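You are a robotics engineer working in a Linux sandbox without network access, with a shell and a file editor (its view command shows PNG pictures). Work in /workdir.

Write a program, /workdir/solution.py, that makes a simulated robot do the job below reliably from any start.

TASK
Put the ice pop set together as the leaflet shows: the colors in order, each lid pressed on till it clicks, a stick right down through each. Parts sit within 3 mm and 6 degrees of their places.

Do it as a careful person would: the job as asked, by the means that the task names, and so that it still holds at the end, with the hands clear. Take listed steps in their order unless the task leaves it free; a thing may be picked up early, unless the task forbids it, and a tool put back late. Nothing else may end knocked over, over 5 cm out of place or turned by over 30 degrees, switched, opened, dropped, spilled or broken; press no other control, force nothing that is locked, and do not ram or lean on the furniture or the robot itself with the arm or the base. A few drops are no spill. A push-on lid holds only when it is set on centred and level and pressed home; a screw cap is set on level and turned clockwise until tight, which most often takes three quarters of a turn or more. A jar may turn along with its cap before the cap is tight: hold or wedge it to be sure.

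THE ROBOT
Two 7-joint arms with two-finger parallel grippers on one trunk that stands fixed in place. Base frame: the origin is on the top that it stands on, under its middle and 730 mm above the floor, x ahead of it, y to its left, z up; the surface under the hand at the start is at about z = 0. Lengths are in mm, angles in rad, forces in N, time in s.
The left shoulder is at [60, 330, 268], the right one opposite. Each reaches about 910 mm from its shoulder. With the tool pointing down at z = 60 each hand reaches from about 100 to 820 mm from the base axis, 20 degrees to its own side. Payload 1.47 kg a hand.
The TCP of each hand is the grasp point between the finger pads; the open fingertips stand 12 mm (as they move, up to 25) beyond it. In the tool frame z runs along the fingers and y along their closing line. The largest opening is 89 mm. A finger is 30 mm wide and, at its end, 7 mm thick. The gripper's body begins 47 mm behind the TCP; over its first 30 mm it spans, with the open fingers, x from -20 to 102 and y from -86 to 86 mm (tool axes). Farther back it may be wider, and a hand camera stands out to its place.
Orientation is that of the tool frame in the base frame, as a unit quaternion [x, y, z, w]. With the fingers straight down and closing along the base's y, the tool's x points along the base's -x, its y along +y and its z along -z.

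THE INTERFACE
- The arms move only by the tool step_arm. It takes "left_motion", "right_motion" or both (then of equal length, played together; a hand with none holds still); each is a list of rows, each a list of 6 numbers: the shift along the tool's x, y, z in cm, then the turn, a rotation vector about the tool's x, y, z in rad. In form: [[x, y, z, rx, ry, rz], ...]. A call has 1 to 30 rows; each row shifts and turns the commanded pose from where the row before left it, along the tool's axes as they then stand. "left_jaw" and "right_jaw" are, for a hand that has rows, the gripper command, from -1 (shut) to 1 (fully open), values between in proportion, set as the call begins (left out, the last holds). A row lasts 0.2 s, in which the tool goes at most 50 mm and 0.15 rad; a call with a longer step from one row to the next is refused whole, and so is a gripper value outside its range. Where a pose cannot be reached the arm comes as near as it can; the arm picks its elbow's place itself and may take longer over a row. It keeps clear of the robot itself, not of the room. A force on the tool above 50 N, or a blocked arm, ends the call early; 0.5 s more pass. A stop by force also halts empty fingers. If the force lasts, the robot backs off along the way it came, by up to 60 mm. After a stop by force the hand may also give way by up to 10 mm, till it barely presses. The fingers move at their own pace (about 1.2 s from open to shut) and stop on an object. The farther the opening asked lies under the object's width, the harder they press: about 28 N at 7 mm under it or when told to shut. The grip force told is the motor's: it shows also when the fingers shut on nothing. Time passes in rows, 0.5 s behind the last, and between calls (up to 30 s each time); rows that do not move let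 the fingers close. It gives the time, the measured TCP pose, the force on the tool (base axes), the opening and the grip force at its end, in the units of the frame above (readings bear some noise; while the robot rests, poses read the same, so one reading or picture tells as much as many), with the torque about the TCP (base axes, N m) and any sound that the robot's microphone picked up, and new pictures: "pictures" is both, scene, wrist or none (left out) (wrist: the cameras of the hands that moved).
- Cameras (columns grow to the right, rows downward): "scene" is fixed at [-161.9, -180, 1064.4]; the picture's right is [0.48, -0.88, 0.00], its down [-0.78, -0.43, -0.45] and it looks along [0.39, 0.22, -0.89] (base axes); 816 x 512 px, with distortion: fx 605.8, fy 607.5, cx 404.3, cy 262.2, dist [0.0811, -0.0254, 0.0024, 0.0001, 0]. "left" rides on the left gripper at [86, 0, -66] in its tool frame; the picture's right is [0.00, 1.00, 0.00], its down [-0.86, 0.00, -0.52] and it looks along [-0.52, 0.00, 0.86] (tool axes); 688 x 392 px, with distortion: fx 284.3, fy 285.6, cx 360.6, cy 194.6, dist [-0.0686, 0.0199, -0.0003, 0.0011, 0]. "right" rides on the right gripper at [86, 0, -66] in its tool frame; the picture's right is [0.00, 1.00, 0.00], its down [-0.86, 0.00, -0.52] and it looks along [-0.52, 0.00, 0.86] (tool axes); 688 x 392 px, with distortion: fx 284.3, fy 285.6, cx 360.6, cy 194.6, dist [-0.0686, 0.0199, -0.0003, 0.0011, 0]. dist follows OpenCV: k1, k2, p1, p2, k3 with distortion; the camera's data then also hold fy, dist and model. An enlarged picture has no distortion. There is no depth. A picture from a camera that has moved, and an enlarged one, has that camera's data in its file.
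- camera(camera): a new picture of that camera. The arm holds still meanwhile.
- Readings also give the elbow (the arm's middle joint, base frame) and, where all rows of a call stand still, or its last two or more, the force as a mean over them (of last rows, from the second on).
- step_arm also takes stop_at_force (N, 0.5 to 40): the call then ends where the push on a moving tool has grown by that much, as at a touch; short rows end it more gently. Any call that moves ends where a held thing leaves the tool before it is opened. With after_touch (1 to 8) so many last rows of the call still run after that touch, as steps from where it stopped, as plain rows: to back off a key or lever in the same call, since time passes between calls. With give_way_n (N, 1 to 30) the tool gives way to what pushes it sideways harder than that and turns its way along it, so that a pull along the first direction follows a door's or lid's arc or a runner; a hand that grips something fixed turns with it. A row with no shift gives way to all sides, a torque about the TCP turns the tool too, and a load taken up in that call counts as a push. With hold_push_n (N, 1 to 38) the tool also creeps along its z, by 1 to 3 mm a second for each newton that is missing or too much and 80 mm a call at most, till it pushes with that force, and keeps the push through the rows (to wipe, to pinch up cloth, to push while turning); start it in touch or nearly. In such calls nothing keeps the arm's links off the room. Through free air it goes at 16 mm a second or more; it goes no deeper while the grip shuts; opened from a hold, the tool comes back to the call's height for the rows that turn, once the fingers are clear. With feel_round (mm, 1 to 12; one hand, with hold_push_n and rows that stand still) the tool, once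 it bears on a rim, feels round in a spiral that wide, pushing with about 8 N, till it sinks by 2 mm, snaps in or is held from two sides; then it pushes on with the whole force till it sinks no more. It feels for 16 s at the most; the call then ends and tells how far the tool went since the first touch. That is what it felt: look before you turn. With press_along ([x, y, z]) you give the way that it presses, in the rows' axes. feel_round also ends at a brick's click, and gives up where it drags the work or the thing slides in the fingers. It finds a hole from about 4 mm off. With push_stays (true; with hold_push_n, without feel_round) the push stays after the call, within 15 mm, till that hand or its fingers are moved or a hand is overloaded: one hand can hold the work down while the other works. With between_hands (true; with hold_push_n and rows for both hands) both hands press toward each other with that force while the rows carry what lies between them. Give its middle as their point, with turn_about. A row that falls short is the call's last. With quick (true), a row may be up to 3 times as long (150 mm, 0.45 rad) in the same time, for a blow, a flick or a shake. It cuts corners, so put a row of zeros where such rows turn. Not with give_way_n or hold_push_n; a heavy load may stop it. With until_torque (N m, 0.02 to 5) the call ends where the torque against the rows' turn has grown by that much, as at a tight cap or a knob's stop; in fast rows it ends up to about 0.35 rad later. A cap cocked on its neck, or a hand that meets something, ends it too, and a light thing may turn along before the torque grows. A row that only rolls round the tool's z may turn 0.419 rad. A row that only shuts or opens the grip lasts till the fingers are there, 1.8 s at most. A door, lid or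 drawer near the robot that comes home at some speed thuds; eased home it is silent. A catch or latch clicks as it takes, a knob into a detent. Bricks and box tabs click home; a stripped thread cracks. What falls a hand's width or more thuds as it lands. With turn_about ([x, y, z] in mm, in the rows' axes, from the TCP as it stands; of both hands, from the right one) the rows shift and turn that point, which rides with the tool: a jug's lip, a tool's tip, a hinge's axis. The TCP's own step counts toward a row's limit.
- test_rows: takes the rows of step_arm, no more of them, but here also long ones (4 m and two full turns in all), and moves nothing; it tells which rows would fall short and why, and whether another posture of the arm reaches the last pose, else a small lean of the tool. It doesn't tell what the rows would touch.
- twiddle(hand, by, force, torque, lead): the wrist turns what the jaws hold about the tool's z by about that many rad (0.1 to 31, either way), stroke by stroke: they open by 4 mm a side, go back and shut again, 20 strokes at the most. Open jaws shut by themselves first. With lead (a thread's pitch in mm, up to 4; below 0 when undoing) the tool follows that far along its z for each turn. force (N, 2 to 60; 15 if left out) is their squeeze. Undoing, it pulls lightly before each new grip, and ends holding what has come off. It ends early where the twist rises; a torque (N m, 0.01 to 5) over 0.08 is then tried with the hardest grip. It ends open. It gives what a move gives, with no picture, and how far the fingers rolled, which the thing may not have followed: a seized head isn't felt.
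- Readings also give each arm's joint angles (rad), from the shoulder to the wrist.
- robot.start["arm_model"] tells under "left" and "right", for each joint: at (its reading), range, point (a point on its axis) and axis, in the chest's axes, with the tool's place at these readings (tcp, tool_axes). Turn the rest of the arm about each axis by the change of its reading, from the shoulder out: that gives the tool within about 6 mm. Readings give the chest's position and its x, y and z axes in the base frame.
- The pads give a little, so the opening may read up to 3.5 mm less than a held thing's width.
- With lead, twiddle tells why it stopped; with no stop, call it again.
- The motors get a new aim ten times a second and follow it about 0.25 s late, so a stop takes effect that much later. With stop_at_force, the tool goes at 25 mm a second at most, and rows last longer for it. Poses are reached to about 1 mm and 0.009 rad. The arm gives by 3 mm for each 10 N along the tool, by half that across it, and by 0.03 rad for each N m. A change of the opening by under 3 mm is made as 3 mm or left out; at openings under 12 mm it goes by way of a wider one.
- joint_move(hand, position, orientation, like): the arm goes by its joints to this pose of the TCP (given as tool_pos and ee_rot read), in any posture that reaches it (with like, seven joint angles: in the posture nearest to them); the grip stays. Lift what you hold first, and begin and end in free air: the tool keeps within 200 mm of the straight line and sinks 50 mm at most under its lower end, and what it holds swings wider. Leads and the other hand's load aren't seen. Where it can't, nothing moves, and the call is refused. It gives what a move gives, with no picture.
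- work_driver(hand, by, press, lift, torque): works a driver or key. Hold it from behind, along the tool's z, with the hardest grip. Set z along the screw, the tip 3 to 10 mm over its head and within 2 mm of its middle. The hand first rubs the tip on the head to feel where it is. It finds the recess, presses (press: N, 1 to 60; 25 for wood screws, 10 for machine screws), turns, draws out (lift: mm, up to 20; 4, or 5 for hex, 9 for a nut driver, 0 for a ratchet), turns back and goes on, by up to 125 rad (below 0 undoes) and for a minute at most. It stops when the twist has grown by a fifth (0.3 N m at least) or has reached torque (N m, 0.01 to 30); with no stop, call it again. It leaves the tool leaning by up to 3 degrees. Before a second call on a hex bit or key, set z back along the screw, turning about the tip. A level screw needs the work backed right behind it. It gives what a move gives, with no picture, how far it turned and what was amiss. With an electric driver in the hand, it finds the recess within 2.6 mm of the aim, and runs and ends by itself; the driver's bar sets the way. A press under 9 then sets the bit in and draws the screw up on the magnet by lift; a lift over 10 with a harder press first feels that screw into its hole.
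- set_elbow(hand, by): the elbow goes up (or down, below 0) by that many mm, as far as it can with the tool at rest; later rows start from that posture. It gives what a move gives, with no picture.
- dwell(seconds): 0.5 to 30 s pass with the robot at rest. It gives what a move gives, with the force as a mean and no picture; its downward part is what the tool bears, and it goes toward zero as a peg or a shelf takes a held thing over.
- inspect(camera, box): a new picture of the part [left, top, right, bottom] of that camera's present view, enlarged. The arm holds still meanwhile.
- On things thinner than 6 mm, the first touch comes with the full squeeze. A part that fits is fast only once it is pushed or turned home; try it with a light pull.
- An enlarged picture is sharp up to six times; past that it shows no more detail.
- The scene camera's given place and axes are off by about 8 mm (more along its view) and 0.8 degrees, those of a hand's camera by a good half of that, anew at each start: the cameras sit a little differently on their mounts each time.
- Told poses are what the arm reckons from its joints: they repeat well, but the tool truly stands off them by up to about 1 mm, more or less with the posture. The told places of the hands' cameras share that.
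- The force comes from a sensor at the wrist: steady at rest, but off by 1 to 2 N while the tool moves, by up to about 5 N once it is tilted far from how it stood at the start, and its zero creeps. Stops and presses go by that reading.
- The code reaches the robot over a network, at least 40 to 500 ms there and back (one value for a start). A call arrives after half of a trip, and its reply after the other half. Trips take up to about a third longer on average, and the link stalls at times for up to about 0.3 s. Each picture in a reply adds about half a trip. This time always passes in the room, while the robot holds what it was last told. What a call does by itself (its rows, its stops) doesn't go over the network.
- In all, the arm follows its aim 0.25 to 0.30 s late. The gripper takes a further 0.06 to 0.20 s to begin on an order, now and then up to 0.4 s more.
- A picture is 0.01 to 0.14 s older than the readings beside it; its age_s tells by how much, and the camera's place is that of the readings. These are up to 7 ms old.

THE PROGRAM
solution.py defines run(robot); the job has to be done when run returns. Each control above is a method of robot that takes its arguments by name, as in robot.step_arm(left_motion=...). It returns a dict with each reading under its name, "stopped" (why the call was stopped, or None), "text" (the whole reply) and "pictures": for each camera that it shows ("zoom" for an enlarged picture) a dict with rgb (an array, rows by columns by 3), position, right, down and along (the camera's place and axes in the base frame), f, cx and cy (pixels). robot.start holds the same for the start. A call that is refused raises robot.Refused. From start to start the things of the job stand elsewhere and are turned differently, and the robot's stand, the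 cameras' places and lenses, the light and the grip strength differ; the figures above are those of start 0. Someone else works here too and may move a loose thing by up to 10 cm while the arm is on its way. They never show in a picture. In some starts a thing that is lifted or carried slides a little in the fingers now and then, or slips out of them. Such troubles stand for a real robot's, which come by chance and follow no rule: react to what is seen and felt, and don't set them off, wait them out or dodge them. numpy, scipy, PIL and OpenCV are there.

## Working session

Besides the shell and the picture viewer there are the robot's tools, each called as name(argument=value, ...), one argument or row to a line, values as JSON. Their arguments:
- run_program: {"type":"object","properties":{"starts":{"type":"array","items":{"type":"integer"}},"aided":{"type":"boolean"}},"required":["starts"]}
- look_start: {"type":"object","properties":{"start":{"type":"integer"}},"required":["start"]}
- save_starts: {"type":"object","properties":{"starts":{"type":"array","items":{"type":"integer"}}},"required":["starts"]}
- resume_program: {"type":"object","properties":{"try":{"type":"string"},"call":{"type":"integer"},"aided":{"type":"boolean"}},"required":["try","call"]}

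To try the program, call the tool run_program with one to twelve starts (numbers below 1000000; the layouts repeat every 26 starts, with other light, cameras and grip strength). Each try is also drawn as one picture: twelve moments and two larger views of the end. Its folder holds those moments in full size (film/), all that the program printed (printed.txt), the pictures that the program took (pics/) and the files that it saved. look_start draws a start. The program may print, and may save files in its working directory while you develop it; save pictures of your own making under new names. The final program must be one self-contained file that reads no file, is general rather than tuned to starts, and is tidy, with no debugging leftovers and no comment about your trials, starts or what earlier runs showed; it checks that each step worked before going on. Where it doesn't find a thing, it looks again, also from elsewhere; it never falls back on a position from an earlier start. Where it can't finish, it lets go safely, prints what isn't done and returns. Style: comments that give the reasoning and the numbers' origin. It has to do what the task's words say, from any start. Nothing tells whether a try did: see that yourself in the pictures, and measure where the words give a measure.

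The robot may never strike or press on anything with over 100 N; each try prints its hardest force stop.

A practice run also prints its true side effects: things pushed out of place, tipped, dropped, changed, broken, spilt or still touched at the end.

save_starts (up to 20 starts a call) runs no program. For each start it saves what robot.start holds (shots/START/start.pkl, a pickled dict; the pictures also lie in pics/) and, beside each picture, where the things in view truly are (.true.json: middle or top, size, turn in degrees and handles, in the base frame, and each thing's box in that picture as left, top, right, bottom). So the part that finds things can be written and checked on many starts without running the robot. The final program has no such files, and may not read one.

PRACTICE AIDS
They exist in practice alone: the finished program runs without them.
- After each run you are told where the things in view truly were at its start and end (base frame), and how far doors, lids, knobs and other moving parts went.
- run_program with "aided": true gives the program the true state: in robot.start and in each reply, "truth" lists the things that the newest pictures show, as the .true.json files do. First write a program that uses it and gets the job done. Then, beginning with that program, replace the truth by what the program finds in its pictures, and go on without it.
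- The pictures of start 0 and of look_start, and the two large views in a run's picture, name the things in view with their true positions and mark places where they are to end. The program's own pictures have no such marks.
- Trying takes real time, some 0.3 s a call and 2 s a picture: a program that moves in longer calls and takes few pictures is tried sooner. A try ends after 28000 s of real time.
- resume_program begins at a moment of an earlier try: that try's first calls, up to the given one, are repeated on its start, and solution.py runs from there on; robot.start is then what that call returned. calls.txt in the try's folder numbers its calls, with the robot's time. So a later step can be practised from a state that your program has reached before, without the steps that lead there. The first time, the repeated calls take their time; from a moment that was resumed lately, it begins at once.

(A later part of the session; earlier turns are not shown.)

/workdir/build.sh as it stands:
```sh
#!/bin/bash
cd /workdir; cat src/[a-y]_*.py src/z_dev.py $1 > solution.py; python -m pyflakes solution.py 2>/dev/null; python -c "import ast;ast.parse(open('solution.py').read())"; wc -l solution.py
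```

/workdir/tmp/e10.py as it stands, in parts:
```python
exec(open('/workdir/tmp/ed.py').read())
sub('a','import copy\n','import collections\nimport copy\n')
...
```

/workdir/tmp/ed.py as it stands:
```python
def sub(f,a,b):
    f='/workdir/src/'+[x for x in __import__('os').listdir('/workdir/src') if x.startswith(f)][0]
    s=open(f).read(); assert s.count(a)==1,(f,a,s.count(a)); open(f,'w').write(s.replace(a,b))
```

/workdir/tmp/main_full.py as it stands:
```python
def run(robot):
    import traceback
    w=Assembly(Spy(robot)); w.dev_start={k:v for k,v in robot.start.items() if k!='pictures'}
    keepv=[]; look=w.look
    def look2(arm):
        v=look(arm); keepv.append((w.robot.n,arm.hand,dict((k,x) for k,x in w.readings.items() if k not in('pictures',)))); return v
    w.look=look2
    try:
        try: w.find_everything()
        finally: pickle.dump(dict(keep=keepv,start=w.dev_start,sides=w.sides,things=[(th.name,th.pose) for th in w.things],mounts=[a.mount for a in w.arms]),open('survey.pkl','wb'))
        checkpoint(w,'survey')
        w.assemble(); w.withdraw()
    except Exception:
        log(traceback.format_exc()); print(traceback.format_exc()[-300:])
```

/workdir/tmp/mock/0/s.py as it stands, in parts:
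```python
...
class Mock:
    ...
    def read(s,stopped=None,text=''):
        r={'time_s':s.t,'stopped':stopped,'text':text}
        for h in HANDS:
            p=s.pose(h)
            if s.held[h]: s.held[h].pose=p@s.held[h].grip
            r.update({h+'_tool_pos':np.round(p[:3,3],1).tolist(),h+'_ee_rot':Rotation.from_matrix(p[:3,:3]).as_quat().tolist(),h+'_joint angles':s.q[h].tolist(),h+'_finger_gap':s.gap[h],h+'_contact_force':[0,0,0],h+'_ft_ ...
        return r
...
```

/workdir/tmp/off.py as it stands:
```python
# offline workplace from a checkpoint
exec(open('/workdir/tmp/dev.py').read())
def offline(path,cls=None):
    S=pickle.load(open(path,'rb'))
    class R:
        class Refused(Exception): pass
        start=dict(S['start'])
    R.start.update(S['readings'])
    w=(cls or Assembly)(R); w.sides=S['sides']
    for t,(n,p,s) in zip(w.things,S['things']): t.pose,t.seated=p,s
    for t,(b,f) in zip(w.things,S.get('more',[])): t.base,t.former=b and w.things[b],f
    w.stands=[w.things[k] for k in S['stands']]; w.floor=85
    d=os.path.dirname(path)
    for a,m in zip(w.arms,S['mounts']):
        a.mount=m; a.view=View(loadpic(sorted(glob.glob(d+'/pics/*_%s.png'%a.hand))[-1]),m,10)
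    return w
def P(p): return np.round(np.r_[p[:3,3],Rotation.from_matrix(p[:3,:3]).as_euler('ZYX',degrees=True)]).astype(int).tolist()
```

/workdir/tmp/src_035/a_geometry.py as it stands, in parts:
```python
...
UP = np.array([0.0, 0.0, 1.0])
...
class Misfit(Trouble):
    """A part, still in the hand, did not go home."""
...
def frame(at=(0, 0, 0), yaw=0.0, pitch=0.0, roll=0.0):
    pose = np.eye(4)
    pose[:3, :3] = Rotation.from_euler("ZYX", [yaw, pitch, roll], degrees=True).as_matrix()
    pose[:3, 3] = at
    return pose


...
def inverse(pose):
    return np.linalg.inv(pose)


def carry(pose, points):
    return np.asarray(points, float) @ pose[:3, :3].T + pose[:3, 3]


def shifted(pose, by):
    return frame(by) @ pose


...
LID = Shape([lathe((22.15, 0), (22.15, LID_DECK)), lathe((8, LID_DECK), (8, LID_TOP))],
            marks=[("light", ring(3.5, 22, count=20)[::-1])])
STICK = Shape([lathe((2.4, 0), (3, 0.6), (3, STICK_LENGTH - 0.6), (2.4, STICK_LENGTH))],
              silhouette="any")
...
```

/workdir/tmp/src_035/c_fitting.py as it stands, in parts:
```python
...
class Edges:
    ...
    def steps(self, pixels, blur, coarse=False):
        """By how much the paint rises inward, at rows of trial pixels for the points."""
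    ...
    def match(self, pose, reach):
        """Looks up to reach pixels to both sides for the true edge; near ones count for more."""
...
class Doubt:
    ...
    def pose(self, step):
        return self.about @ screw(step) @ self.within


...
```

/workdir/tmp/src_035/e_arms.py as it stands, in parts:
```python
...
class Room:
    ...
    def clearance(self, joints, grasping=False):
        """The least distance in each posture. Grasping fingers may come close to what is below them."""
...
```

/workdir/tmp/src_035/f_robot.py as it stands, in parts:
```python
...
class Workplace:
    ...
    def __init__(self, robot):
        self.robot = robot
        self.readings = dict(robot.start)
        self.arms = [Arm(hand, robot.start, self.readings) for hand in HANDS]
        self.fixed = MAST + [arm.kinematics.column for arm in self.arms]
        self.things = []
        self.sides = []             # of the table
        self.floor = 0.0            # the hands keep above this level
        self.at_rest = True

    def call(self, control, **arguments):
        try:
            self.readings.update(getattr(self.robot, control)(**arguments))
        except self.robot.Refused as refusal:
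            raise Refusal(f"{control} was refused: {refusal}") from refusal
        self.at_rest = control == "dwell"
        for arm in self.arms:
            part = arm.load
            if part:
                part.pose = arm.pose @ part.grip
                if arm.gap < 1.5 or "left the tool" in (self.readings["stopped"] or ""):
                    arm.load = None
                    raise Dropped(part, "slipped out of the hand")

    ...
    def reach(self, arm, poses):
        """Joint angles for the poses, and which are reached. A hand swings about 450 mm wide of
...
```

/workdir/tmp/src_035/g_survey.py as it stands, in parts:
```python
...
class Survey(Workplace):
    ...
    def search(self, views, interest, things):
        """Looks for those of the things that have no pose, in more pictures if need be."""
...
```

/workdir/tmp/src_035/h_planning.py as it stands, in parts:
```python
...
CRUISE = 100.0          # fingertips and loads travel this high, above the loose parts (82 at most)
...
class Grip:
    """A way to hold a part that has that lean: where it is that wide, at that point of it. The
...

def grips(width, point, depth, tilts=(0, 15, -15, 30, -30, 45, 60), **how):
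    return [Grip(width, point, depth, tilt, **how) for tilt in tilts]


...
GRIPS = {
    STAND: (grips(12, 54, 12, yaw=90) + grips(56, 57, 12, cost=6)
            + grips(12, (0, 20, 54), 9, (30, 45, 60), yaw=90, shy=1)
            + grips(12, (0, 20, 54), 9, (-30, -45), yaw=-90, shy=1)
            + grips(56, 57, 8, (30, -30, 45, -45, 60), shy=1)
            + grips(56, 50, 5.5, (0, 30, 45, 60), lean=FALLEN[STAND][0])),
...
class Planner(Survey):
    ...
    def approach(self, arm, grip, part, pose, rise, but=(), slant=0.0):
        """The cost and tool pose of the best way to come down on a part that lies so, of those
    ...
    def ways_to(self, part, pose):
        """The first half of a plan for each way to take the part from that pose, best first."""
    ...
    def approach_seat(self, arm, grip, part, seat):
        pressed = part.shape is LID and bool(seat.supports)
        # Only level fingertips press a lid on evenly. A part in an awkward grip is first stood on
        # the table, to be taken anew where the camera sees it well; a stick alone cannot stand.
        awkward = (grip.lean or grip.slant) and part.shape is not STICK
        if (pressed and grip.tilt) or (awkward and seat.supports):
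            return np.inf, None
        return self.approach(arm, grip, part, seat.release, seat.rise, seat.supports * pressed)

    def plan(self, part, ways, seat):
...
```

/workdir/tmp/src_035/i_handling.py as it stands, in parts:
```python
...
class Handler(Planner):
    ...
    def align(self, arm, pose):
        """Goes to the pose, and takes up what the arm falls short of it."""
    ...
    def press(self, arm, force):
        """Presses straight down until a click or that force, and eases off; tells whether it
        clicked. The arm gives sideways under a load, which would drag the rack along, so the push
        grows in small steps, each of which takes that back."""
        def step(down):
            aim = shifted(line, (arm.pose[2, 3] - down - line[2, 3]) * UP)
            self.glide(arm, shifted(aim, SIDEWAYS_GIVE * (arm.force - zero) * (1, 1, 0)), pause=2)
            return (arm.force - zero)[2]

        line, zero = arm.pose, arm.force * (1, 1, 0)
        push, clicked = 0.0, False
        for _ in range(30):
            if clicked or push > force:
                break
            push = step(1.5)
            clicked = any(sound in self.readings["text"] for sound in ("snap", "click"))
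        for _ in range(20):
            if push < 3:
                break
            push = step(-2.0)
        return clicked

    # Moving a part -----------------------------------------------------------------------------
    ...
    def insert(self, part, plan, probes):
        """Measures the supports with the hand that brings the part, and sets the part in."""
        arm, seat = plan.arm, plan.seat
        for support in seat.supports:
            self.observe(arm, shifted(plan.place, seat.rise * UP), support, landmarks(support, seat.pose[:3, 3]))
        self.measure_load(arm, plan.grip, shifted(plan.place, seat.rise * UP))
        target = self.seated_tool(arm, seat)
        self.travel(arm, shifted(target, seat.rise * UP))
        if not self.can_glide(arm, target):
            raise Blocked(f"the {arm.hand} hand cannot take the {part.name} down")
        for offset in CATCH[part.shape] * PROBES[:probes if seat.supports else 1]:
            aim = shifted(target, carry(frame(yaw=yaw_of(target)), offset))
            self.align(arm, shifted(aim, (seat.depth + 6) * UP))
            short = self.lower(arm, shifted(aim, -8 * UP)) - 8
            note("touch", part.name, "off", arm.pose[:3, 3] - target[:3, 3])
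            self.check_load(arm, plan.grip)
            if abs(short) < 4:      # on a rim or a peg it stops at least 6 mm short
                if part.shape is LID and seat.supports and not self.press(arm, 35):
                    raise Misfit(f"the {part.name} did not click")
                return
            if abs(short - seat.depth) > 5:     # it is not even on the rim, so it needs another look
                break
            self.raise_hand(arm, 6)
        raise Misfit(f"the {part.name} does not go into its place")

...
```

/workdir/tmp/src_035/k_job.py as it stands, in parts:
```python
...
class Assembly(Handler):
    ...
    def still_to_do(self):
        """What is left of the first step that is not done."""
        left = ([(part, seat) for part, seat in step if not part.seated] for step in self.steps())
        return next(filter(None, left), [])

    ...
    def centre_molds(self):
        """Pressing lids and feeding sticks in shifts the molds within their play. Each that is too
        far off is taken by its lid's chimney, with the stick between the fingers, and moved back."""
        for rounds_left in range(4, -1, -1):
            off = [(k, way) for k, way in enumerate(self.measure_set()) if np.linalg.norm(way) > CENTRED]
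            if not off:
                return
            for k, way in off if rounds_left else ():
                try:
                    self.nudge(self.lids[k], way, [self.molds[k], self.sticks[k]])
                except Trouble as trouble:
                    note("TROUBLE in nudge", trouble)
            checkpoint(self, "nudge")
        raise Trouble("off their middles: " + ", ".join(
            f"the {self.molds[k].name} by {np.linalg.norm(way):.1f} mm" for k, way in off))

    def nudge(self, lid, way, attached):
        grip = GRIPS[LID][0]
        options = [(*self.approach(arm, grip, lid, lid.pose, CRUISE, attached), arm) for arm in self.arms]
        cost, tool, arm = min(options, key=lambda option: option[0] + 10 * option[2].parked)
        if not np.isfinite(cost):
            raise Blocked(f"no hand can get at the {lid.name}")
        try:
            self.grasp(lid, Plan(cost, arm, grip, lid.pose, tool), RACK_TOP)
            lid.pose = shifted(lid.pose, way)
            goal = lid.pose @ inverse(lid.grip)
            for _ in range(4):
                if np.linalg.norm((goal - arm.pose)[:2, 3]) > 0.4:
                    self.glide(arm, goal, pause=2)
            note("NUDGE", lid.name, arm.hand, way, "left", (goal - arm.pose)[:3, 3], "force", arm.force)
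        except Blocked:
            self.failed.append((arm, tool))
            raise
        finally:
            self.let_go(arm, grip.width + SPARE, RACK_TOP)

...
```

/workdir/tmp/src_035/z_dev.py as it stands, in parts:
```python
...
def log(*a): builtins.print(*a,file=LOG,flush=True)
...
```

View /workdir/runs/035_start22/film.png

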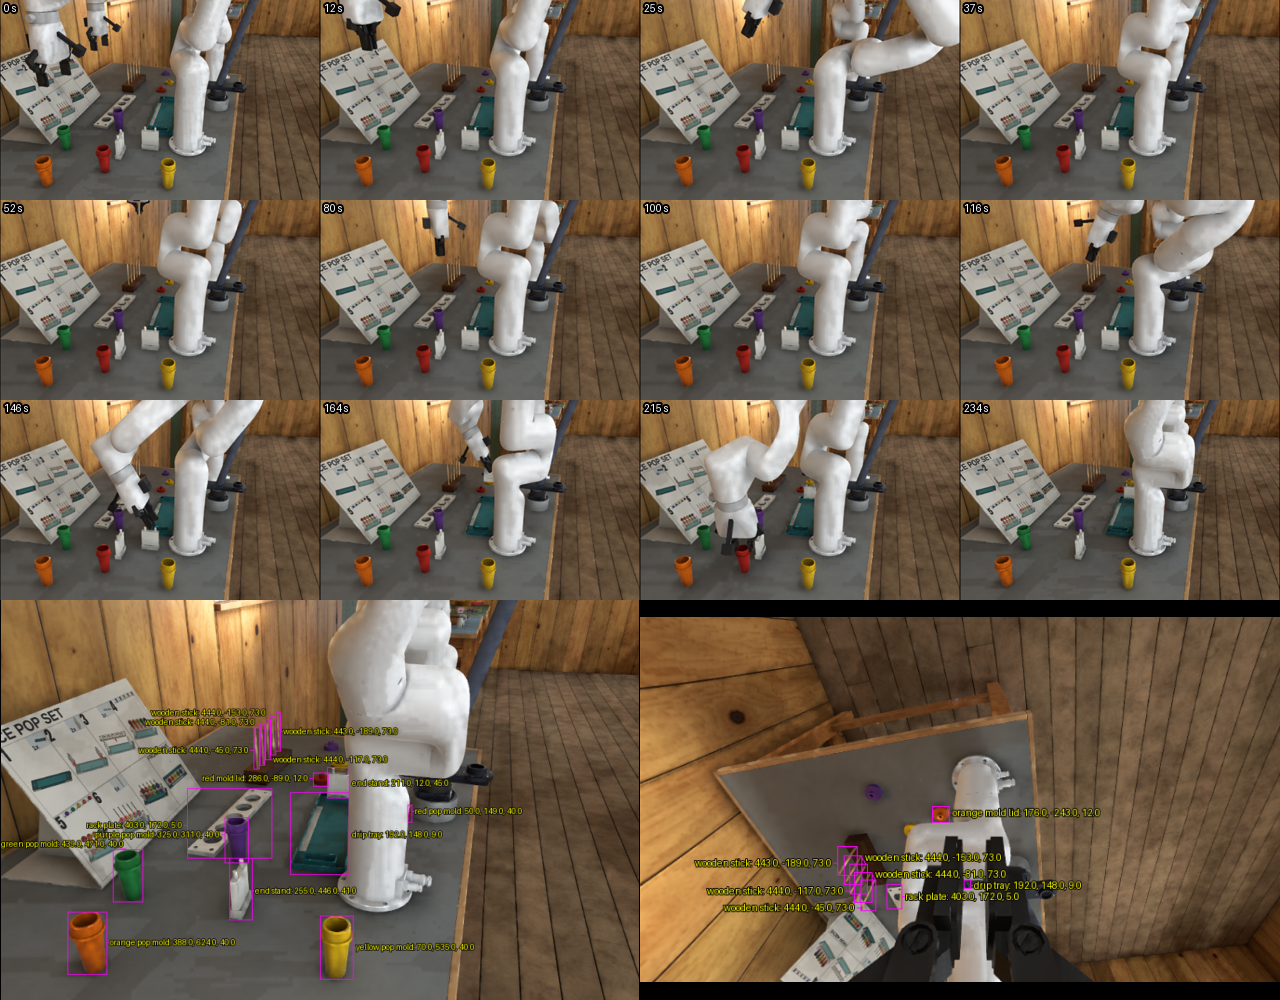

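```bash
cd /workdir && cat > tmp/t22.py <<'EOT'
exec(open('/workdir/tmp/off.py').read())
w=offline(sorted(glob.glob('/workdir/runs/035_start22/cp_*'))[0])
print(w.walls)
for a in w.arms: print(a.hand,a.kinematics.shoulder,np.round(a.kinematics.low,2),np.round(a.kinematics.high,2))
w.stands.sort(key=lambda stand: carry(inverse(w.tray.pose), stand.middle)[0])
for step in w.steps():
    for part,seat in step:
        res=[]
        for arm in w.arms:
            for g in GRIPS[part.shape]:
                if g.lean: continue
                c,t=w.approach(arm,g,part,seat.release,seat.rise,seat.supports*(part.shape is LID))
                if np.isfinite(c): res.append('%s w%d t%d%s c%.0f'%(arm.hand[0],g.width,g.tilt,'s'*bool(g.slant),c))
        print(part.name,P(seat.pose)[:4],'d=%.0f'%np.linalg.norm(seat.pose[:2,3]-(60,330)),res)
        part.pose=seat.pose; part.seated=True
EOT
python tmp/t22.py
```

```text
[(array([1., 0., 0.]), np.float64(750.6889242241084))]
left [ 60.  330.1 268.1] [-2.99 -1.96 -2.99  0.01 -2.99 -1.6  -2.99] [2.99 2.   2.99 3.1  2.99 3.05 2.99]
right [  60.  -329.9  268.1] [-2.99 -1.96 -2.99  0.01 -2.99 -1.6  -2.99] [2.99 2.   2.99 3.1  2.99 3.05 2.99]
stand [210, 11, 4, 98] d=352 ['l w12 t0 c0', 'l w12 t15 c0', 'l w12 t-15 c0', 'l w12 t30 c0', 'l w12 t-30 c0', 'l w12 t45s c1', 'l w12 t60s c3', 'l w56 t0 c1', 'l w56 t15 c3', 'l w56 t-15 c1', 'l w56 t30 c8', 'l w56 t-30 c1', 'l w56 t45s c9', 'l w56 t60s c11', 'l w12 t30s c1', 'l w12 t45s c1', 'l w12 t60s c4', 'l w12 t-30s c0', 'l w12 t-45s c0', 'l w56 t30s c10', 'l w56 t-30s c1', 'l w56 t45s c11', 'l w56 t-45s c1', 'l w56 t60s c13', 'r w12 t0 c0', 'r w12 t15 c0', 'r w12 t-15 c0', 'r w12 t30 c1', 'r w12 t-30 c0', 'r w12 t45s c1', 'r w12 t60s c3', 'r w56 t0 c0', 'r w56 t15 c0', 'r w56 t-15 c0', 'r w56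 t30 c2', 'r w56 t-30 c0', 'r w56 t45s c4', 'r w56 t60s c7', 'r w12 t30s c1', 'r w12 t45s c2', 'r w12 t60s c4', 'r w12 t-30s c0', 'r w12 t-45s c0', 'r w56 t30s c3', 'r w56 t-30s c0', 'r w56 t45s c6', 'r w56 t-45s c5', 'r w56 t60s c8']
stand [172, 284, 4, 98] d=121 ['l w12 t-30 c26', 'l w12 t30s c13', 'l w56 t30s c38', 'l w56 t-30s c39', 'l w56 t45s c37', 'l w56 t-45s c30']
rack plate [191, 148, 72, 98] d=224 ['l w56 t0 c10', 'l w56 t0 c10', 'l w56 t20 c7', 'l w56 t-20 c1', 'l w56 t0 c5', 'l w56 t20 c8', 'l w56 t-20 c6', 'r w56 t0 c2', 'r w56 t0 c2', 'r w56 t20 c0', 'r w56 t-20 c1', 'r w56 t0 c0', 'r w56 t20 c0', 'r w56 t-20 c1']
red mold [204, 48, 20, 98] d=316 ['l w37 t0 c5', 'l w37 t15 c4', 'l w37 t-15 c5', 'l w37 t30 c4', 'l w37 t-30 c5', 'l w37 t45s c4', 'l w37 t60s c6', 'r w37 t0 c5', 'r w37 t15 c4', 'r w37 t-15 c4', 'r w37 t30 c5', 'r w37 t-30 c4', 'r w37 t45s c5', 'r w37 t60s c5']
orange mold [197, 98, 20, 98] d=270 ['l w37 t0 c8', 'l w37 t15 c4', 'l w37 t-15 c5', 'l w37 t30 c4', 'l w37 t-30 c5', 'l w37 t45s c8', 'l w37 t60s c7', 'r w37 t0 c5', 'r w37 t15 c4', 'r w37 t-15 c4', 'r w37 t30 c4', 'r w37 t-30 c5', 'r w37 t45s c5', 'r w37 t60s c5']
yellow mold [191, 148, 20, 98] d=224 ['l w37 t0 c14', 'l w37 t15 c7', 'l w37 t-15 c6', 'l w37 t30 c4', 'l w37 t-30 c5', 'l w37 t45s c8', 'l w37 t60s c9', 'r w37 t0 c5', 'r w37 t15 c4', 'r w37 t-15 c5', 'r w37 t30 c4', 'r w37 t-30 c5', 'r w37 t45s c5', 'r w37 t60s c6']
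green mold [184, 197, 20, 98] d=182 ['l w37 t15 c11', 'l w37 t-15 c11', 'l w37 t30 c6', 'l w37 t-30 c5', 'l w37 t45s c8', 'l w37 t60s c11', 'r w37 t15 c23', 'r w37 t-15 c5', 'r w37 t30 c4', 'r w37 t-30 c5', 'r w37 t45s c5', 'r w37 t60s c6']
purple mold [177, 247, 20, 98] d=144 ['l w37 t15 c28', 'l w37 t-15 c15', 'l w37 t30 c9', 'l w37 t-30 c7', 'l w37 t45s c8', 'l w37 t60s c14', 'r w37 t-30 c13', 'r w37 t60s c14']
red lid [204, 48, 91, 98] d=316 ['l w16 t0 c1', 'l w16 t15 c2', 'l w16 t-15 c1', 'l w16 t30 c0', 'l w16 t-30 c1', 'l w16 t45s c0', 'l w16 t60s c2', 'l w44 t30s c3', 'l w44 t-30s c2', 'r w16 t0 c0', 'r w16 t15 c0', 'r w16 t-15 c0', 'r w16 t30 c0', 'r w16 t-30 c0', 'r w16 t45s c1', 'r w16 t60s c1', 'r w44 t30s c1', 'r w44 t-30s c2']
orange lid [197, 98, 91, 98] d=270 ['l w16 t0 c3', 'l w16 t15 c2', 'l w16 t-15 c1', 'l w16 t30 c1', 'l w16 t-30 c1', 'l w16 t45s c3', 'l w16 t60s c4', 'l w44 t30s c8', 'l w44 t-30s c2', 'r w16 t0 c1', 'r w16 t15 c0', 'r w16 t-15 c1', 'r w16 t30 c0', 'r w16 t-30 c0', 'r w16 t45s c1', 'r w16 t60s c2', 'r w44 t30s c1', 'r w44 t-30s c2']
yellow lid [191, 148, 91, 98] d=224 ['l w16 t0 c8', 'l w16 t15 c3', 'l w16 t-15 c1', 'l w16 t30 c1', 'l w16 t-30 c1', 'l w16 t45s c3', 'l w16 t60s c6', 'l w44 t30s c7', 'l w44 t-30s c6', 'r w16 t0 c3', 'r w16 t15 c0', 'r w16 t-15 c1', 'r w16 t30 c0', 'r w16 t-30 c1', 'r w16 t45s c1', 'r w16 t60s c5', 'r w44 t30s c1', 'r w44 t-30s c6']
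green lid [184, 197, 91, 98] d=182 ['l w16 t15 c6', 'l w16 t-15 c6', 'l w16 t30 c2', 'l w16 t-30 c1', 'l w16 t45s c3', 'l w16 t60s c7', 'l w44 t30s c6', 'l w44 t-30s c6', 'r w16 t15 c16', 'r w16 t-15 c1', 'r w16 t30 c0', 'r w16 t-30 c1', 'r w16 t45s c1', 'r w16 t60s c4', 'r w44 t30s c3', 'r w44 t-30s c6']
purple lid [177, 247, 91, 98] d=144 ['l w16 t15 c13', 'l w16 t-15 c10', 'l w16 t30 c4', 'l w16 t-30 c2', 'l w16 t45s c4', 'l w16 t60s c10', 'l w44 t30s c6', 'l w44 t-30s c8', 'r w16 t-30 c6', 'r w16 t60s c7', 'r w44 t-30s c8']
stick [204, 48, 24, 98] d=316 ['l w6 t0 c0', 'l w6 t15 c0', 'l w6 t-15 c0', 'l w6 t30 c0', 'l w6 t-30 c0', 'r w6 t0 c0', 'r w6 t15 c0', 'r w6 t-15 c0', 'r w6 t30 c0', 'r w6 t-30 c0']
stick [197, 98, 24, 98] d=270 ['l w6 t0 c0', 'l w6 t15 c0', 'l w6 t-15 c0', 'l w6 t30 c0', 'l w6 t-30 c0', 'r w6 t0 c0', 'r w6 t15 c0', 'r w6 t-15 c0', 'r w6 t30 c0', 'r w6 t-30 c0']
stick [191, 148, 24, 98] d=224 ['l w6 t0 c5', 'l w6 t15 c0', 'l w6 t-15 c0', 'l w6 t30 c0', 'l w6 t-30 c0', 'r w6 t0 c0', 'r w6 t15 c0', 'r w6 t-15 c0', 'r w6 t30 c0', 'r w6 t-30 c0']
stick [184, 197, 24, 98] d=182 ['l w6 t0 c9', 'l w6 t15 c3', 'l w6 t-15 c2', 'l w6 t30 c1', 'l w6 t-30 c0', 'r w6 t0 c18', 'r w6 t15 c11', 'r w6 t-15 c0', 'r w6 t30 c0', 'r w6 t-30 c0']
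stick [177, 247, 24, 98] d=144 ['l w6 t0 c19', 'l w6 t15 c8', 'l w6 t-15 c6', 'l w6 t30 c3', 'l w6 t-30 c0', 'r w6 t-30 c17']
```

```bash
cd /workdir && ls runs/035_start22/cp_*; cat > tmp/t22.py <<'EOT'
exec(open('/workdir/tmp/off.py').read())
w=offline(sorted(glob.glob('/workdir/runs/035_start22/cp_*'))[-1])
(part,seat),=w.still_to_do()
print(P(part.pose),P(seat.pose),P(w.tray.pose))
for way in w.ways_to(part,part.pose): print(way.arm.hand,way.grip.width,way.grip.tilt,way.grip.slant,round(way.cost))
for arm in w.arms:
    for g in GRIPS[part.shape]:
        if g.lean: continue
        c,t=w.approach(arm,g,part,seat.release,seat.rise)
        if np.isfinite(c): print('seat %s w%d t%d%s c%.0f'%(arm.hand[0],g.width,g.tilt,'s'*bool(g.slant),c),P(t))
arm=w.arms[0]; kin=arm.kinematics
for tilt in (-20,-25,-30,-35,-40,-45,20,30,35,40,45):
  for pt in (54,(0,12,54),(0,-12,54)):
    g=Grip(12,pt,12 if abs(tilt)<=30 else 10,tilt,yaw=90)
    for turn in (0,180):
        tool=seat.pose@frame(yaw=turn)@g.tool
        j,r=w.reach(arm,[shifted(tool,h*UP) for h in (0,15,48,96)])
        room=w.room(arm,28,[part],floor=0.)
        if r.all(): 
            c=room.clearance(j,True)
            if c.min()>0: print(tilt,pt,turn,np.round(c,1),np.round(j[[0,3]],2).tolist())
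EOT
python tmp/t22.py
```

```text
runs/035_start22/cp_063.pkl
runs/035_start22/cp_089.pkl
runs/035_start22/cp_114.pkl
[255, 447, 0, 8, 0, 0] [175, 285, 4, 97, 0, 0] [193, 148, 0, 97, 0, 0]
left 12 0 0.0 11
left 12 -15 0.0 14
left 12 15 0.0 14
left 12 -30 0.0 15
left 12 30 0.0 16
left 56 -15 0.0 16
left 56 0 0.0 17
left 56 -30 0.0 21
left 56 15 0.0 22
left 56 30 0.0 33
left 12 -30 0.7 53
left 12 30 0.7 54
left 12 45 0.7 56
left 56 -30 0.7 57
left 12 -45 0.7 61
left 56 30 0.7 65
right 12 30 0.7 66
right 12 -30 0.7 67
left 12 45 0.7 67
left 12 60 0.7 67
left 12 60 0.7 78
seat l w56 t30s c34 [177, 269, 70, 97, -30, -180]
seat l w56 t-30s c33 [177, 269, 70, -83, 30, 180]
seat l w56 t45s c33 [178, 267, 66, 97, -45, -180]
seat l w56 t-45s c25 [178, 267, 66, -83, 45, 180]
-20 (0, -12, 54) 0 [ 9.  22.5 24.  35.6] [[0.17, -0.71, 0.0, 3.09, 0.11, 1.11, 0.23], [0.16, -0.94, 0.0, 2.89, 0.1, 1.52, 0.27]]
-25 54 0 [ 8.  13.2 13.2 24.7] [[0.16, -0.64, 0.0, 3.05, 0.13, 1.15, 0.21], [0.14, -0.87, 0.0, 2.87, 0.11, 1.57, 0.25]]
-25 (0, 12, 54) 0 [ 2.8  2.8  2.8 14.1] [[0.18, -0.71, 0.0, 3.09, 0.14, 1.18, 0.23], [0.16, -0.94, 0.0, 2.9, 0.12, 1.6, 0.27]]
-30 54 0 [ 0.6  9.6 13.4 24.9] [[0.14, -0.5, 0.0, 2.99, 0.14, 1.17, 0.18], [0.12, -0.75, 0.0, 2.82, 0.12, 1.58, 0.22]]
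-30 (0, 12, 54) 0 [ 3.   3.   3.  14.3] [[0.15, -0.56, 0.0, 3.02, 0.15, 1.19, 0.19], [0.13, -0.81, 0.0, 2.85, 0.13, 1.61, 0.23]]
-35 (0, 12, 54) 0 [ 3.   3.   3.3 14.4] [[0.13, -0.43, 0.0, 2.96, 0.16, 1.22, 0.16], [0.11, -0.7, 0.0, 2.8, 0.14, 1.63, 0.21]]
-40 (0, 12, 54) 0 [ 3.7  3.7  4.6 15. ] [[0.11, -0.31, 0.0, 2.89, 0.16, 1.25, 0.13], [0.09, -0.58, 0.0, 2.76, 0.14, 1.65, 0.18]]
-45 (0, 12, 54) 0 [ 1.1  4.5  6.  15.8] [[0.1, -0.19, 0.0, 2.82, 0.17, 1.28, 0.11], [0.08, -0.47, 0.0, 2.72, 0.15, 1.67, 0.16]]
30 (0, 12, 54) 180 [6.6 6.6 6.6 6.6] [[0.13, -0.44, 0.0, 2.95, 0.14, 1.15, -2.98], [0.11, -0.7, 0.0, 2.79, 0.12, 1.56, -2.93]]
35 54 180 [5.1 5.1 5.1 5.1] [[0.12, -0.38, 0.0, 2.92, 0.15, 1.21, -2.99], [0.1, -0.64, 0.0, 2.77, 0.13, 1.61, -2.95]]
```

```bash
cd /workdir && cat > tmp/lids2.py <<'EOT'
import sys,glob,re,numpy as np
R=[]
for pre in sys.argv[1:]:
  for d in sorted(glob.glob('/workdir/runs/%s*'%pre)):
    L=open(d+'/log.txt').read().split('\n'); steps=[]
    for i,l in enumerate(L):
        m=re.match(r'   #(\d+) t=\S+ (step_|joint) (\w) (\[.*?\]) F (\[.*?\])',l)
        if l.startswith('PLAN'): what=l; n=0
        if m:
            if m.group(2)=='joint': steps=[]
            steps.append((np.array(eval(m.group(4))),'stop_at_force' in l,m.group(3)))
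        elif l.startswith('touch') and 'relay' not in what:
            off=np.array(eval(l.split('off ')[1])); T=steps[-1][0]-off; n+=1
            k=[s[1] for s in steps].index(True)
            if n==1: R.append((what.split()[2] if what.split()[1] in ('red','orange','yellow','green','purple','rack') else what.split()[1],steps[0][2],d[-11:],[s[0]-T for s in steps[:k]],[s[0]-T for s in steps[k:]]))
            steps=steps[:1]
for kind in ('lid',):
    for r in R:
        if r[0]==kind and r[2][:3] in ('035',): print(r[2],r[1],'BAD' if r[4][-1][2]>4 else '   ',' '.join('(%.1f %.1f)'%tuple(p[:2]) for p in r[3]),'|',' '.join('(%.1f %.1f %.1f)'%tuple(p) for p in r[4]))
for kind in ('lid','mold','stand','stick'):
    a=np.array([r[3][-1][:2] for r in R if r[0]==kind]); b=np.array([r[4][0][:2] for r in R if r[0]==kind])
    print(kind,len(a),'aligned',a.mean(0).round(2),a.std(0).round(2),'first stop',b.mean(0).round(2),b.std(0).round(2),'diff',(b-a).std(0).round(2))
EOT
python tmp/lids2.py 029 030 033 034 035
```

```text
035_start17 l     (-0.7 -0.5) (0.2 0.1) | (0.0 0.2 1.6) (0.3 -0.0 1.6)
035_start17 l     (0.5 0.1) (-0.7 0.0) (0.6 0.7) | (0.2 -0.2 1.4) (-0.0 -0.3 1.3)
035_start17 l BAD (-0.0 -0.2) (0.6 0.8) (-0.6 0.1) | (-0.1 -0.5 6.6) (0.1 -0.7 6.7)
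035_start17 l     (-0.5 0.0) (0.6 0.6) (-0.8 -0.4) | (-0.5 -0.6 5.8) (-0.6 -0.4 1.7) (0.3 -1.0 1.4)
035_start17 l     (0.6 -0.1) (-0.5 0.5) | (-0.2 -0.2 1.3) (0.1 -0.7 1.5)
035_start18 r BAD (0.2 -0.0) (-0.1 -0.1) | (0.4 0.2 6.5) (0.8 0.7 6.4)
035_start18 r     (-0.4 0.9) (-0.1 -0.6) | (1.0 0.5 7.2) (0.7 0.2 1.6) (0.3 0.1 1.7)
035_start18 r BAD (-0.1 1.3) (0.3 -0.3) | (0.7 0.2 7.3) (1.0 0.4 7.2)
035_start18 r BAD (0.4 1.1) (-0.4 -1.3) (0.1 0.1) | (0.1 0.3 7.9) (0.8 0.8 7.7)
035_start18 r     (0.4 0.6) (-0.8 0.1) (0.2 -0.9) | (1.0 -0.9 8.1) (-0.0 0.0 1.6) (0.4 -0.1 1.6)
035_start19 r     (0.7 0.4) (-0.0 -0.3) | (-0.5 -0.4 1.5) (-0.0 0.3 1.6)
035_start19 r     (-0.4 -0.3) (0.5 0.2) | (0.4 0.3 1.4) (0.2 0.2 1.4)
035_start19 r     (0.0 -0.6) (-0.1 0.7) (-0.5 -0.2) | (0.1 -0.3 6.5) (0.6 0.0 1.7) (0.6 0.3 0.7)
035_start20 l     (0.3 -0.7) (-0.3 0.9) (0.3 -0.4) | (0.2 -0.1 1.4) (-0.2 -0.1 1.4)
035_start20 r BAD (-0.4 0.0) (0.1 -0.5) | (-0.2 -0.3 6.4) (0.2 0.4 6.0)
035_start20 r BAD (0.1 -0.2) (0.3 0.0) | (0.7 0.2 6.6) (0.5 0.0 6.3)
035_start20 l     (0.1 0.3) (-0.5 -0.5) (0.7 -0.3) | (0.7 -0.1 1.7) (0.4 -0.0 1.7)
035_start20 r     (-0.0 0.4) (0.2 -0.3) | (0.6 -0.3 1.3) (0.4 -0.2 1.3)
035_start21 r BAD (-0.2 0.9) (-0.6 -1.0) (0.0 0.7) | (0.5 0.4 6.2) (0.8 0.8 6.1)
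035_start21 r     (-0.6 0.1) (0.5 -0.8) (0.1 0.4) | (0.0 0.1 1.8) (-0.1 -0.3 1.6)
035_start21 r BAD (-0.7 -0.2) (0.7 -0.1) | (1.0 0.2 7.3) (0.5 -0.2 6.9)
035_start21 l     (0.3 -0.0) (-0.2 0.4) | (-0.1 -0.3 1.2) (0.2 -0.8 1.2)
035_start21 r     (-0.5 -0.1) (-0.2 -0.0) | (0.4 -0.1 1.6) (0.8 -0.0 1.6)
lid 78 aligned [ 0.02 -0.02] [0.33 0.32] first stop [ 0.22 -0.07] [0.4  0.43] diff [0.42 0.48]
mold 80 aligned [0.01 0.03] [0.36 0.33] first stop [ 0.21 -0.07] [0.48 0.56] diff [0.66 0.69]
stand 38 aligned [0.04 0.  ] [0.41 0.34] first stop [-0.08 -0.04] [0.27 0.38] diff [0.55 0.45]
stick 76 aligned [-0.04 -0.01] [0.33 0.32] first stop [0.17 0.11] [0.52 0.53] diff [0.61 0.63]
```

```bash
cd /workdir && cat > tmp/lids3.py <<'EOT'
import sys,glob,re,numpy as np
from scipy.spatial.transform import Rotation
for pre in sys.argv[1:]:
  for d in sorted(glob.glob('/workdir/runs/%s*'%pre)):
    L=open(d+'/log.txt').read().split('\n'); what=''; T0=None
    for i,l in enumerate(L):
        m=re.match(r'   #(\d+) t=\S+ (step_|joint) (\w) (\[.*?\]) F (\[.*?\])',l)
        if l.startswith('PLAN'):
            what=l; T0=None; rec=[]; yaw=eval(l[l.rindex('['):])[3]; R=Rotation.from_euler('z',yaw+180,degrees=True).inv()
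        if ' lid ' not in what or 'relay' in what: continue
        if m: pos=np.array(eval(m.group(4))); hand=m.group(3)
        elif l.startswith('touch'):
            off=np.array(eval(l.split('off ')[1])); T=pos-off
            if T0 is None: T0=T
            rec.append('%s(%.1f %.1f)'%('x' if off[2]>4 else 'ok',*R.apply(pos-T0)[:2]))
        elif l.startswith('placed'):
            o=np.array(eval(re.search(r'off seat (\[.*?\])',l).group(1)))
            print(d[-7:],hand,what.split()[1][:3],' '.join(rec),'| pressed at (%.1f %.1f)'%tuple(R.apply(P-T0)[:2]))
        if m and 'snap' in l: P=pos
EOT
python tmp/lids3.py 033 034 035
```

```text
start10 r red ok(-0.2 0.4) | pressed at (-0.6 0.8)
start10 r ora ok(-0.0 0.7) | pressed at (-0.2 1.1)
start10 r yel ok(-0.4 0.7) | pressed at (-0.8 1.1)
start10 l gre ok(-1.0 -0.5) | pressed at (-1.0 -0.6)
start10 r pur ok(-0.2 -0.5) | pressed at (-0.1 -0.7)
start11 l red ok(-0.1 -0.1) | pressed at (-0.5 0.1)
start11 r ora ok(-0.5 0.8) | pressed at (-0.7 1.0)
start11 l yel x(-1.0 0.2) ok(-1.0 -0.2) | pressed at (-1.5 -0.0)
start11 l gre x(-1.0 -0.5) ok(-0.8 -0.5) | pressed at (-1.3 -0.4)
start11 r pur ok(-0.2 0.8) | pressed at (-0.7 0.8)
start14 l red ok(-0.3 -0.7) | pressed at (-0.2 -0.7)
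start14 l ora ok(-0.7 -0.5) | pressed at (-0.9 -0.6)
start14 l yel ok(-0.6 -0.6) | pressed at (-0.6 -0.8)
start14 r gre ok(-0.7 0.5) | pressed at (-1.0 0.5)
start14 r pur ok(-0.9 -0.1) | pressed at (-1.2 0.1)
start15 l red ok(-0.3 -0.4) | pressed at (-0.6 -0.8)
start15 l ora ok(-0.5 0.1) | pressed at (-0.7 0.1)
start15 l yel ok(-0.3 -0.2) | pressed at (-0.8 -0.4)
start15 l gre ok(-0.7 -0.4) | pressed at (-0.9 -0.8)
start15 l pur ok(-0.8 -0.4) | pressed at (-1.1 -0.6)
start16 r red ok(-0.9 -0.2) | pressed at (-1.4 0.2)
start16 r ora ok(-0.7 0.4) | pressed at (-1.3 0.3)
start16 l yel ok(-0.0 -0.4) | pressed at (0.1 -0.9)
start16 r gre ok(-0.6 -0.2) | pressed at (-1.0 -0.2)
start16 l pur ok(-0.2 -0.6) | pressed at (-0.9 -1.0)
start17 l red x(0.2 -0.6) ok(-1.0 -1.1) | pressed at (-1.1 -1.4)
start17 l ora ok(-0.2 -0.3) | pressed at (-0.5 -0.4)
start17 l yel ok(0.2 -0.4) | pressed at (-0.2 -0.5)
start17 l gre x(-0.0 -0.2) ok(-0.2 -0.2) | pressed at (-0.3 -0.2)
start17 l pur ok(-0.6 -0.3) | pressed at (-0.8 -0.3)
start17 l red ok(-0.1 -0.3) | pressed at (-0.2 -0.5)
start17 l ora ok(-0.3 0.1) | pressed at (-0.6 -0.2)
start17 l yel x(-0.7 -0.0) ok(-0.6 -0.6) | pressed at (-1.0 -0.6)
start17 l gre ok(-1.0 -0.2) | pressed at (-1.2 -0.4)
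start17 l pur ok(-0.7 -0.1) | pressed at (-0.7 -0.2)
start18 r red x(-0.1 -1.0) ok(-0.5 -1.6) | pressed at (-0.3 -2.1)
start18 r ora ok(-0.2 -0.3) | pressed at (-0.2 -0.6)
start18 r yel x(-0.4 -0.9) ok(-0.1 -1.6) | pressed at (-0.1 -1.9)
start18 r gre x(0.0 -1.1) ok(0.2 0.2) | pressed at (0.1 0.5)
start18 r pur ok(-0.3 -0.2) | pressed at (-0.4 -0.6)
start19 r red ok(-0.3 -0.1) | pressed at (-0.3 -0.0)
start19 r ora ok(-0.2 0.2) | pressed at (-0.4 0.8)
start20 l red ok(-0.1 0.2) | pressed at (-0.2 0.1)
start20 r ora x(-0.4 0.1) x(-0.1 0.7) ok(1.4 -0.3) | pressed at (0.7 -0.2)
start20 r yel x(-0.1 0.4) ok(0.1 0.4) | pressed at (-0.3 0.9)
start20 l gre ok(0.1 -0.4) | pressed at (-0.1 -0.8)
start20 r pur ok(0.1 0.4) | pressed at (-0.0 0.9)
start21 r red x(-0.9 0.7) ok(0.5 0.7) | pressed at (0.2 0.7)
start21 r ora ok(0.3 -0.1) | pressed at (-0.0 0.1)
start21 r yel x(0.2 0.5) ok(-0.2 0.9) | pressed at (-0.6 1.2)
start21 l gre ok(-0.8 -0.2) | pressed at (-1.2 -0.2)
start21 r pur ok(-0.0 0.8) | pressed at (-0.3 1.2)
```

```bash
cd /workdir && cat tmp/ed.py && grep -h "heard" runs/03*/log.txt | sed -E "s/.*(heard[^']*).*/\1/" | sort | uniq -c; cat > tmp/e1.py <<'EOT'
exec(open('/workdir/tmp/ed.py').read())
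sub('f','''        self.at_rest = True

    def call''','''        self.at_rest = True
        self.clicked = False        # whether a click has been heard since this was last cleared

    def call''')
sub('f','''        self.at_rest = control == "dwell"
''','''        self.at_rest = control == "dwell"
        self.clicked |= any(sound in self.readings["text"] for sound in ("snap", "click"))
''')
sub('i','''        """Presses straight down until a click or that force, and eases off; tells whether it
        clicked. The arm gives sideways under a load, which would drag the rack along, so the push
        grows in small steps, each of which takes that back."""''','''        """Presses straight down until a click or that force, and eases off. The arm gives sideways
        under a load, which would drag the rack along, so the push grows in small steps, each of
        which takes that back."""''')
sub('i','''        push, clicked = 0.0, False
        for _ in range(30):
            if clicked or push > force:
                break
            push = step(1.5)
            clicked = any(sound in self.readings["text"] for sound in ("snap", "click"))
''','''        push = 0.0
        for _ in range(30):
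            if self.clicked or push > force:
                break
            push = step(1.5)
''')
sub('i','''            push = step(-2.0)
        return clicked
''','''            push = step(-2.0)
''')
sub('i','''            self.align(arm, shifted(aim, (seat.depth + 6) * UP))
''','''            self.align(arm, shifted(aim, (seat.depth + 6) * UP))
            self.clicked = False    # the touch alone may already snap a lid on
''')
sub('i','''            if abs(short) < 4:      # on a rim or a peg it stops at least 6 mm short
                if part.shape is LID and seat.supports and not self.press(arm, 35):
                    raise Misfit(f"the {part.name} did not click")
                return
''','''            if abs(short) < 4:      # on a rim or a peg it stops at least 6 mm short
                if part.shape is LID and seat.supports:
                    self.press(arm, 35)
                    if not self.clicked:
                        raise Misfit(f"the {part.name} did not click")
                return
''')
sub('h','''def grips(width, point, depth, tilts=(0, 15, -15, 30, -30, 45, 60), **how):''','''def grips(width, point, depth, tilts=(0, 15, -15, 23, -23, 30, -30, 45, 60), **how):''')
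sub('h','''        pressed = part.shape is LID and bool(seat.supports)
        # Only level fingertips press a lid on evenly. A part in an awkward grip is first stood on
        # the table, to be taken anew where the camera sees it well; a stick alone cannot stand.
        awkward = (grip.lean or grip.slant) and part.shape is not STICK
        if (pressed and grip.tilt) or (awkward and seat.supports):
            return np.inf, None
        return self.approach(arm, grip, part, seat.release, seat.rise, seat.supports * pressed)
''','''        """Like approach, for the seat. A part that lay on its side is first stood on the table, to be
        taken anew where the camera sees it well; a stick alone cannot stand. A slanting grip is a last
        resort for a seat, and so is a tilted one for a lid, which level fingertips press most evenly."""
        pressed = part.shape is LID and bool(seat.supports)
        if seat.supports and ((grip.lean and part.shape is not STICK) or (pressed and grip.width > 16)):
            return np.inf, None
        cost, tool = self.approach(arm, grip, part, seat.release, seat.rise, seat.supports * pressed)
        return cost + 80 * bool(seat.supports and grip.slant) + 60 * bool(pressed and grip.tilt), tool
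''')
sub('k','''                    self.nudge(self.lids[k], way, [self.molds[k], self.sticks[k]])''','''                    self.nudge(self.lids[k], self.molds[k], way)''')
sub('k','''    def nudge(self, lid, way, attached):
        grip = GRIPS[LID][0]
        options = [(*self.approach(arm, grip, lid, lid.pose, CRUISE, attached), arm) for arm in self.arms]
        cost, tool, arm = min(options, key=lambda option: option[0] + 10 * option[2].parked)
''','''    def nudge(self, lid, mold, way):
        options = [(*self.approach(arm, grip, lid, lid.pose, CRUISE, [mold]), arm, grip)
                   for arm in self.arms for grip in GRIPS[LID] if not (grip.lean or grip.slant)]
        cost, tool, arm, grip = min(options, key=lambda option: option[0] + 10 * option[2].parked + option[3].cost)
''')
EOT
python tmp/e1.py && ./build.sh tmp/main_full.py && timeout 550 python tmp/simplan.py 035_start22 035_start21 035_start19
```

```text
def sub(f,a,b):
    f='/workdir/src/'+[x for x in __import__('os').listdir('/workdir/src') if x.startswith(f)][0]
    s=open(f).read(); assert s.count(a)==1,(f,a,s.count(a)); open(f,'w').write(s.replace(a,b))
      1 heard: pop
     68 heard: snap
      2 heard: thud
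2366 solution.py
035_start22 a<-23 a<-30 rP> rM< oM< yM<-23 gM<-23 pM<-30 rL< oL<-30~ oL> yL< gL>-15 pL<-30 i> i> i> i>-15 i<-15 (7s)
035_start21 a> a<-30 rP< rM< oM> yM>-23 gM< pM< rL> oL> yL>-23~ yL> gL>-30~ gL< pL> i> i> i> i> i> (3s)
035_start19 a> a< rP> rM> oM< yM<-15 gM< pM<-30 rL> oL> yL>-30~ yL> gL>-30~ gL< pL> i> i> i> i> i> (2s)
```

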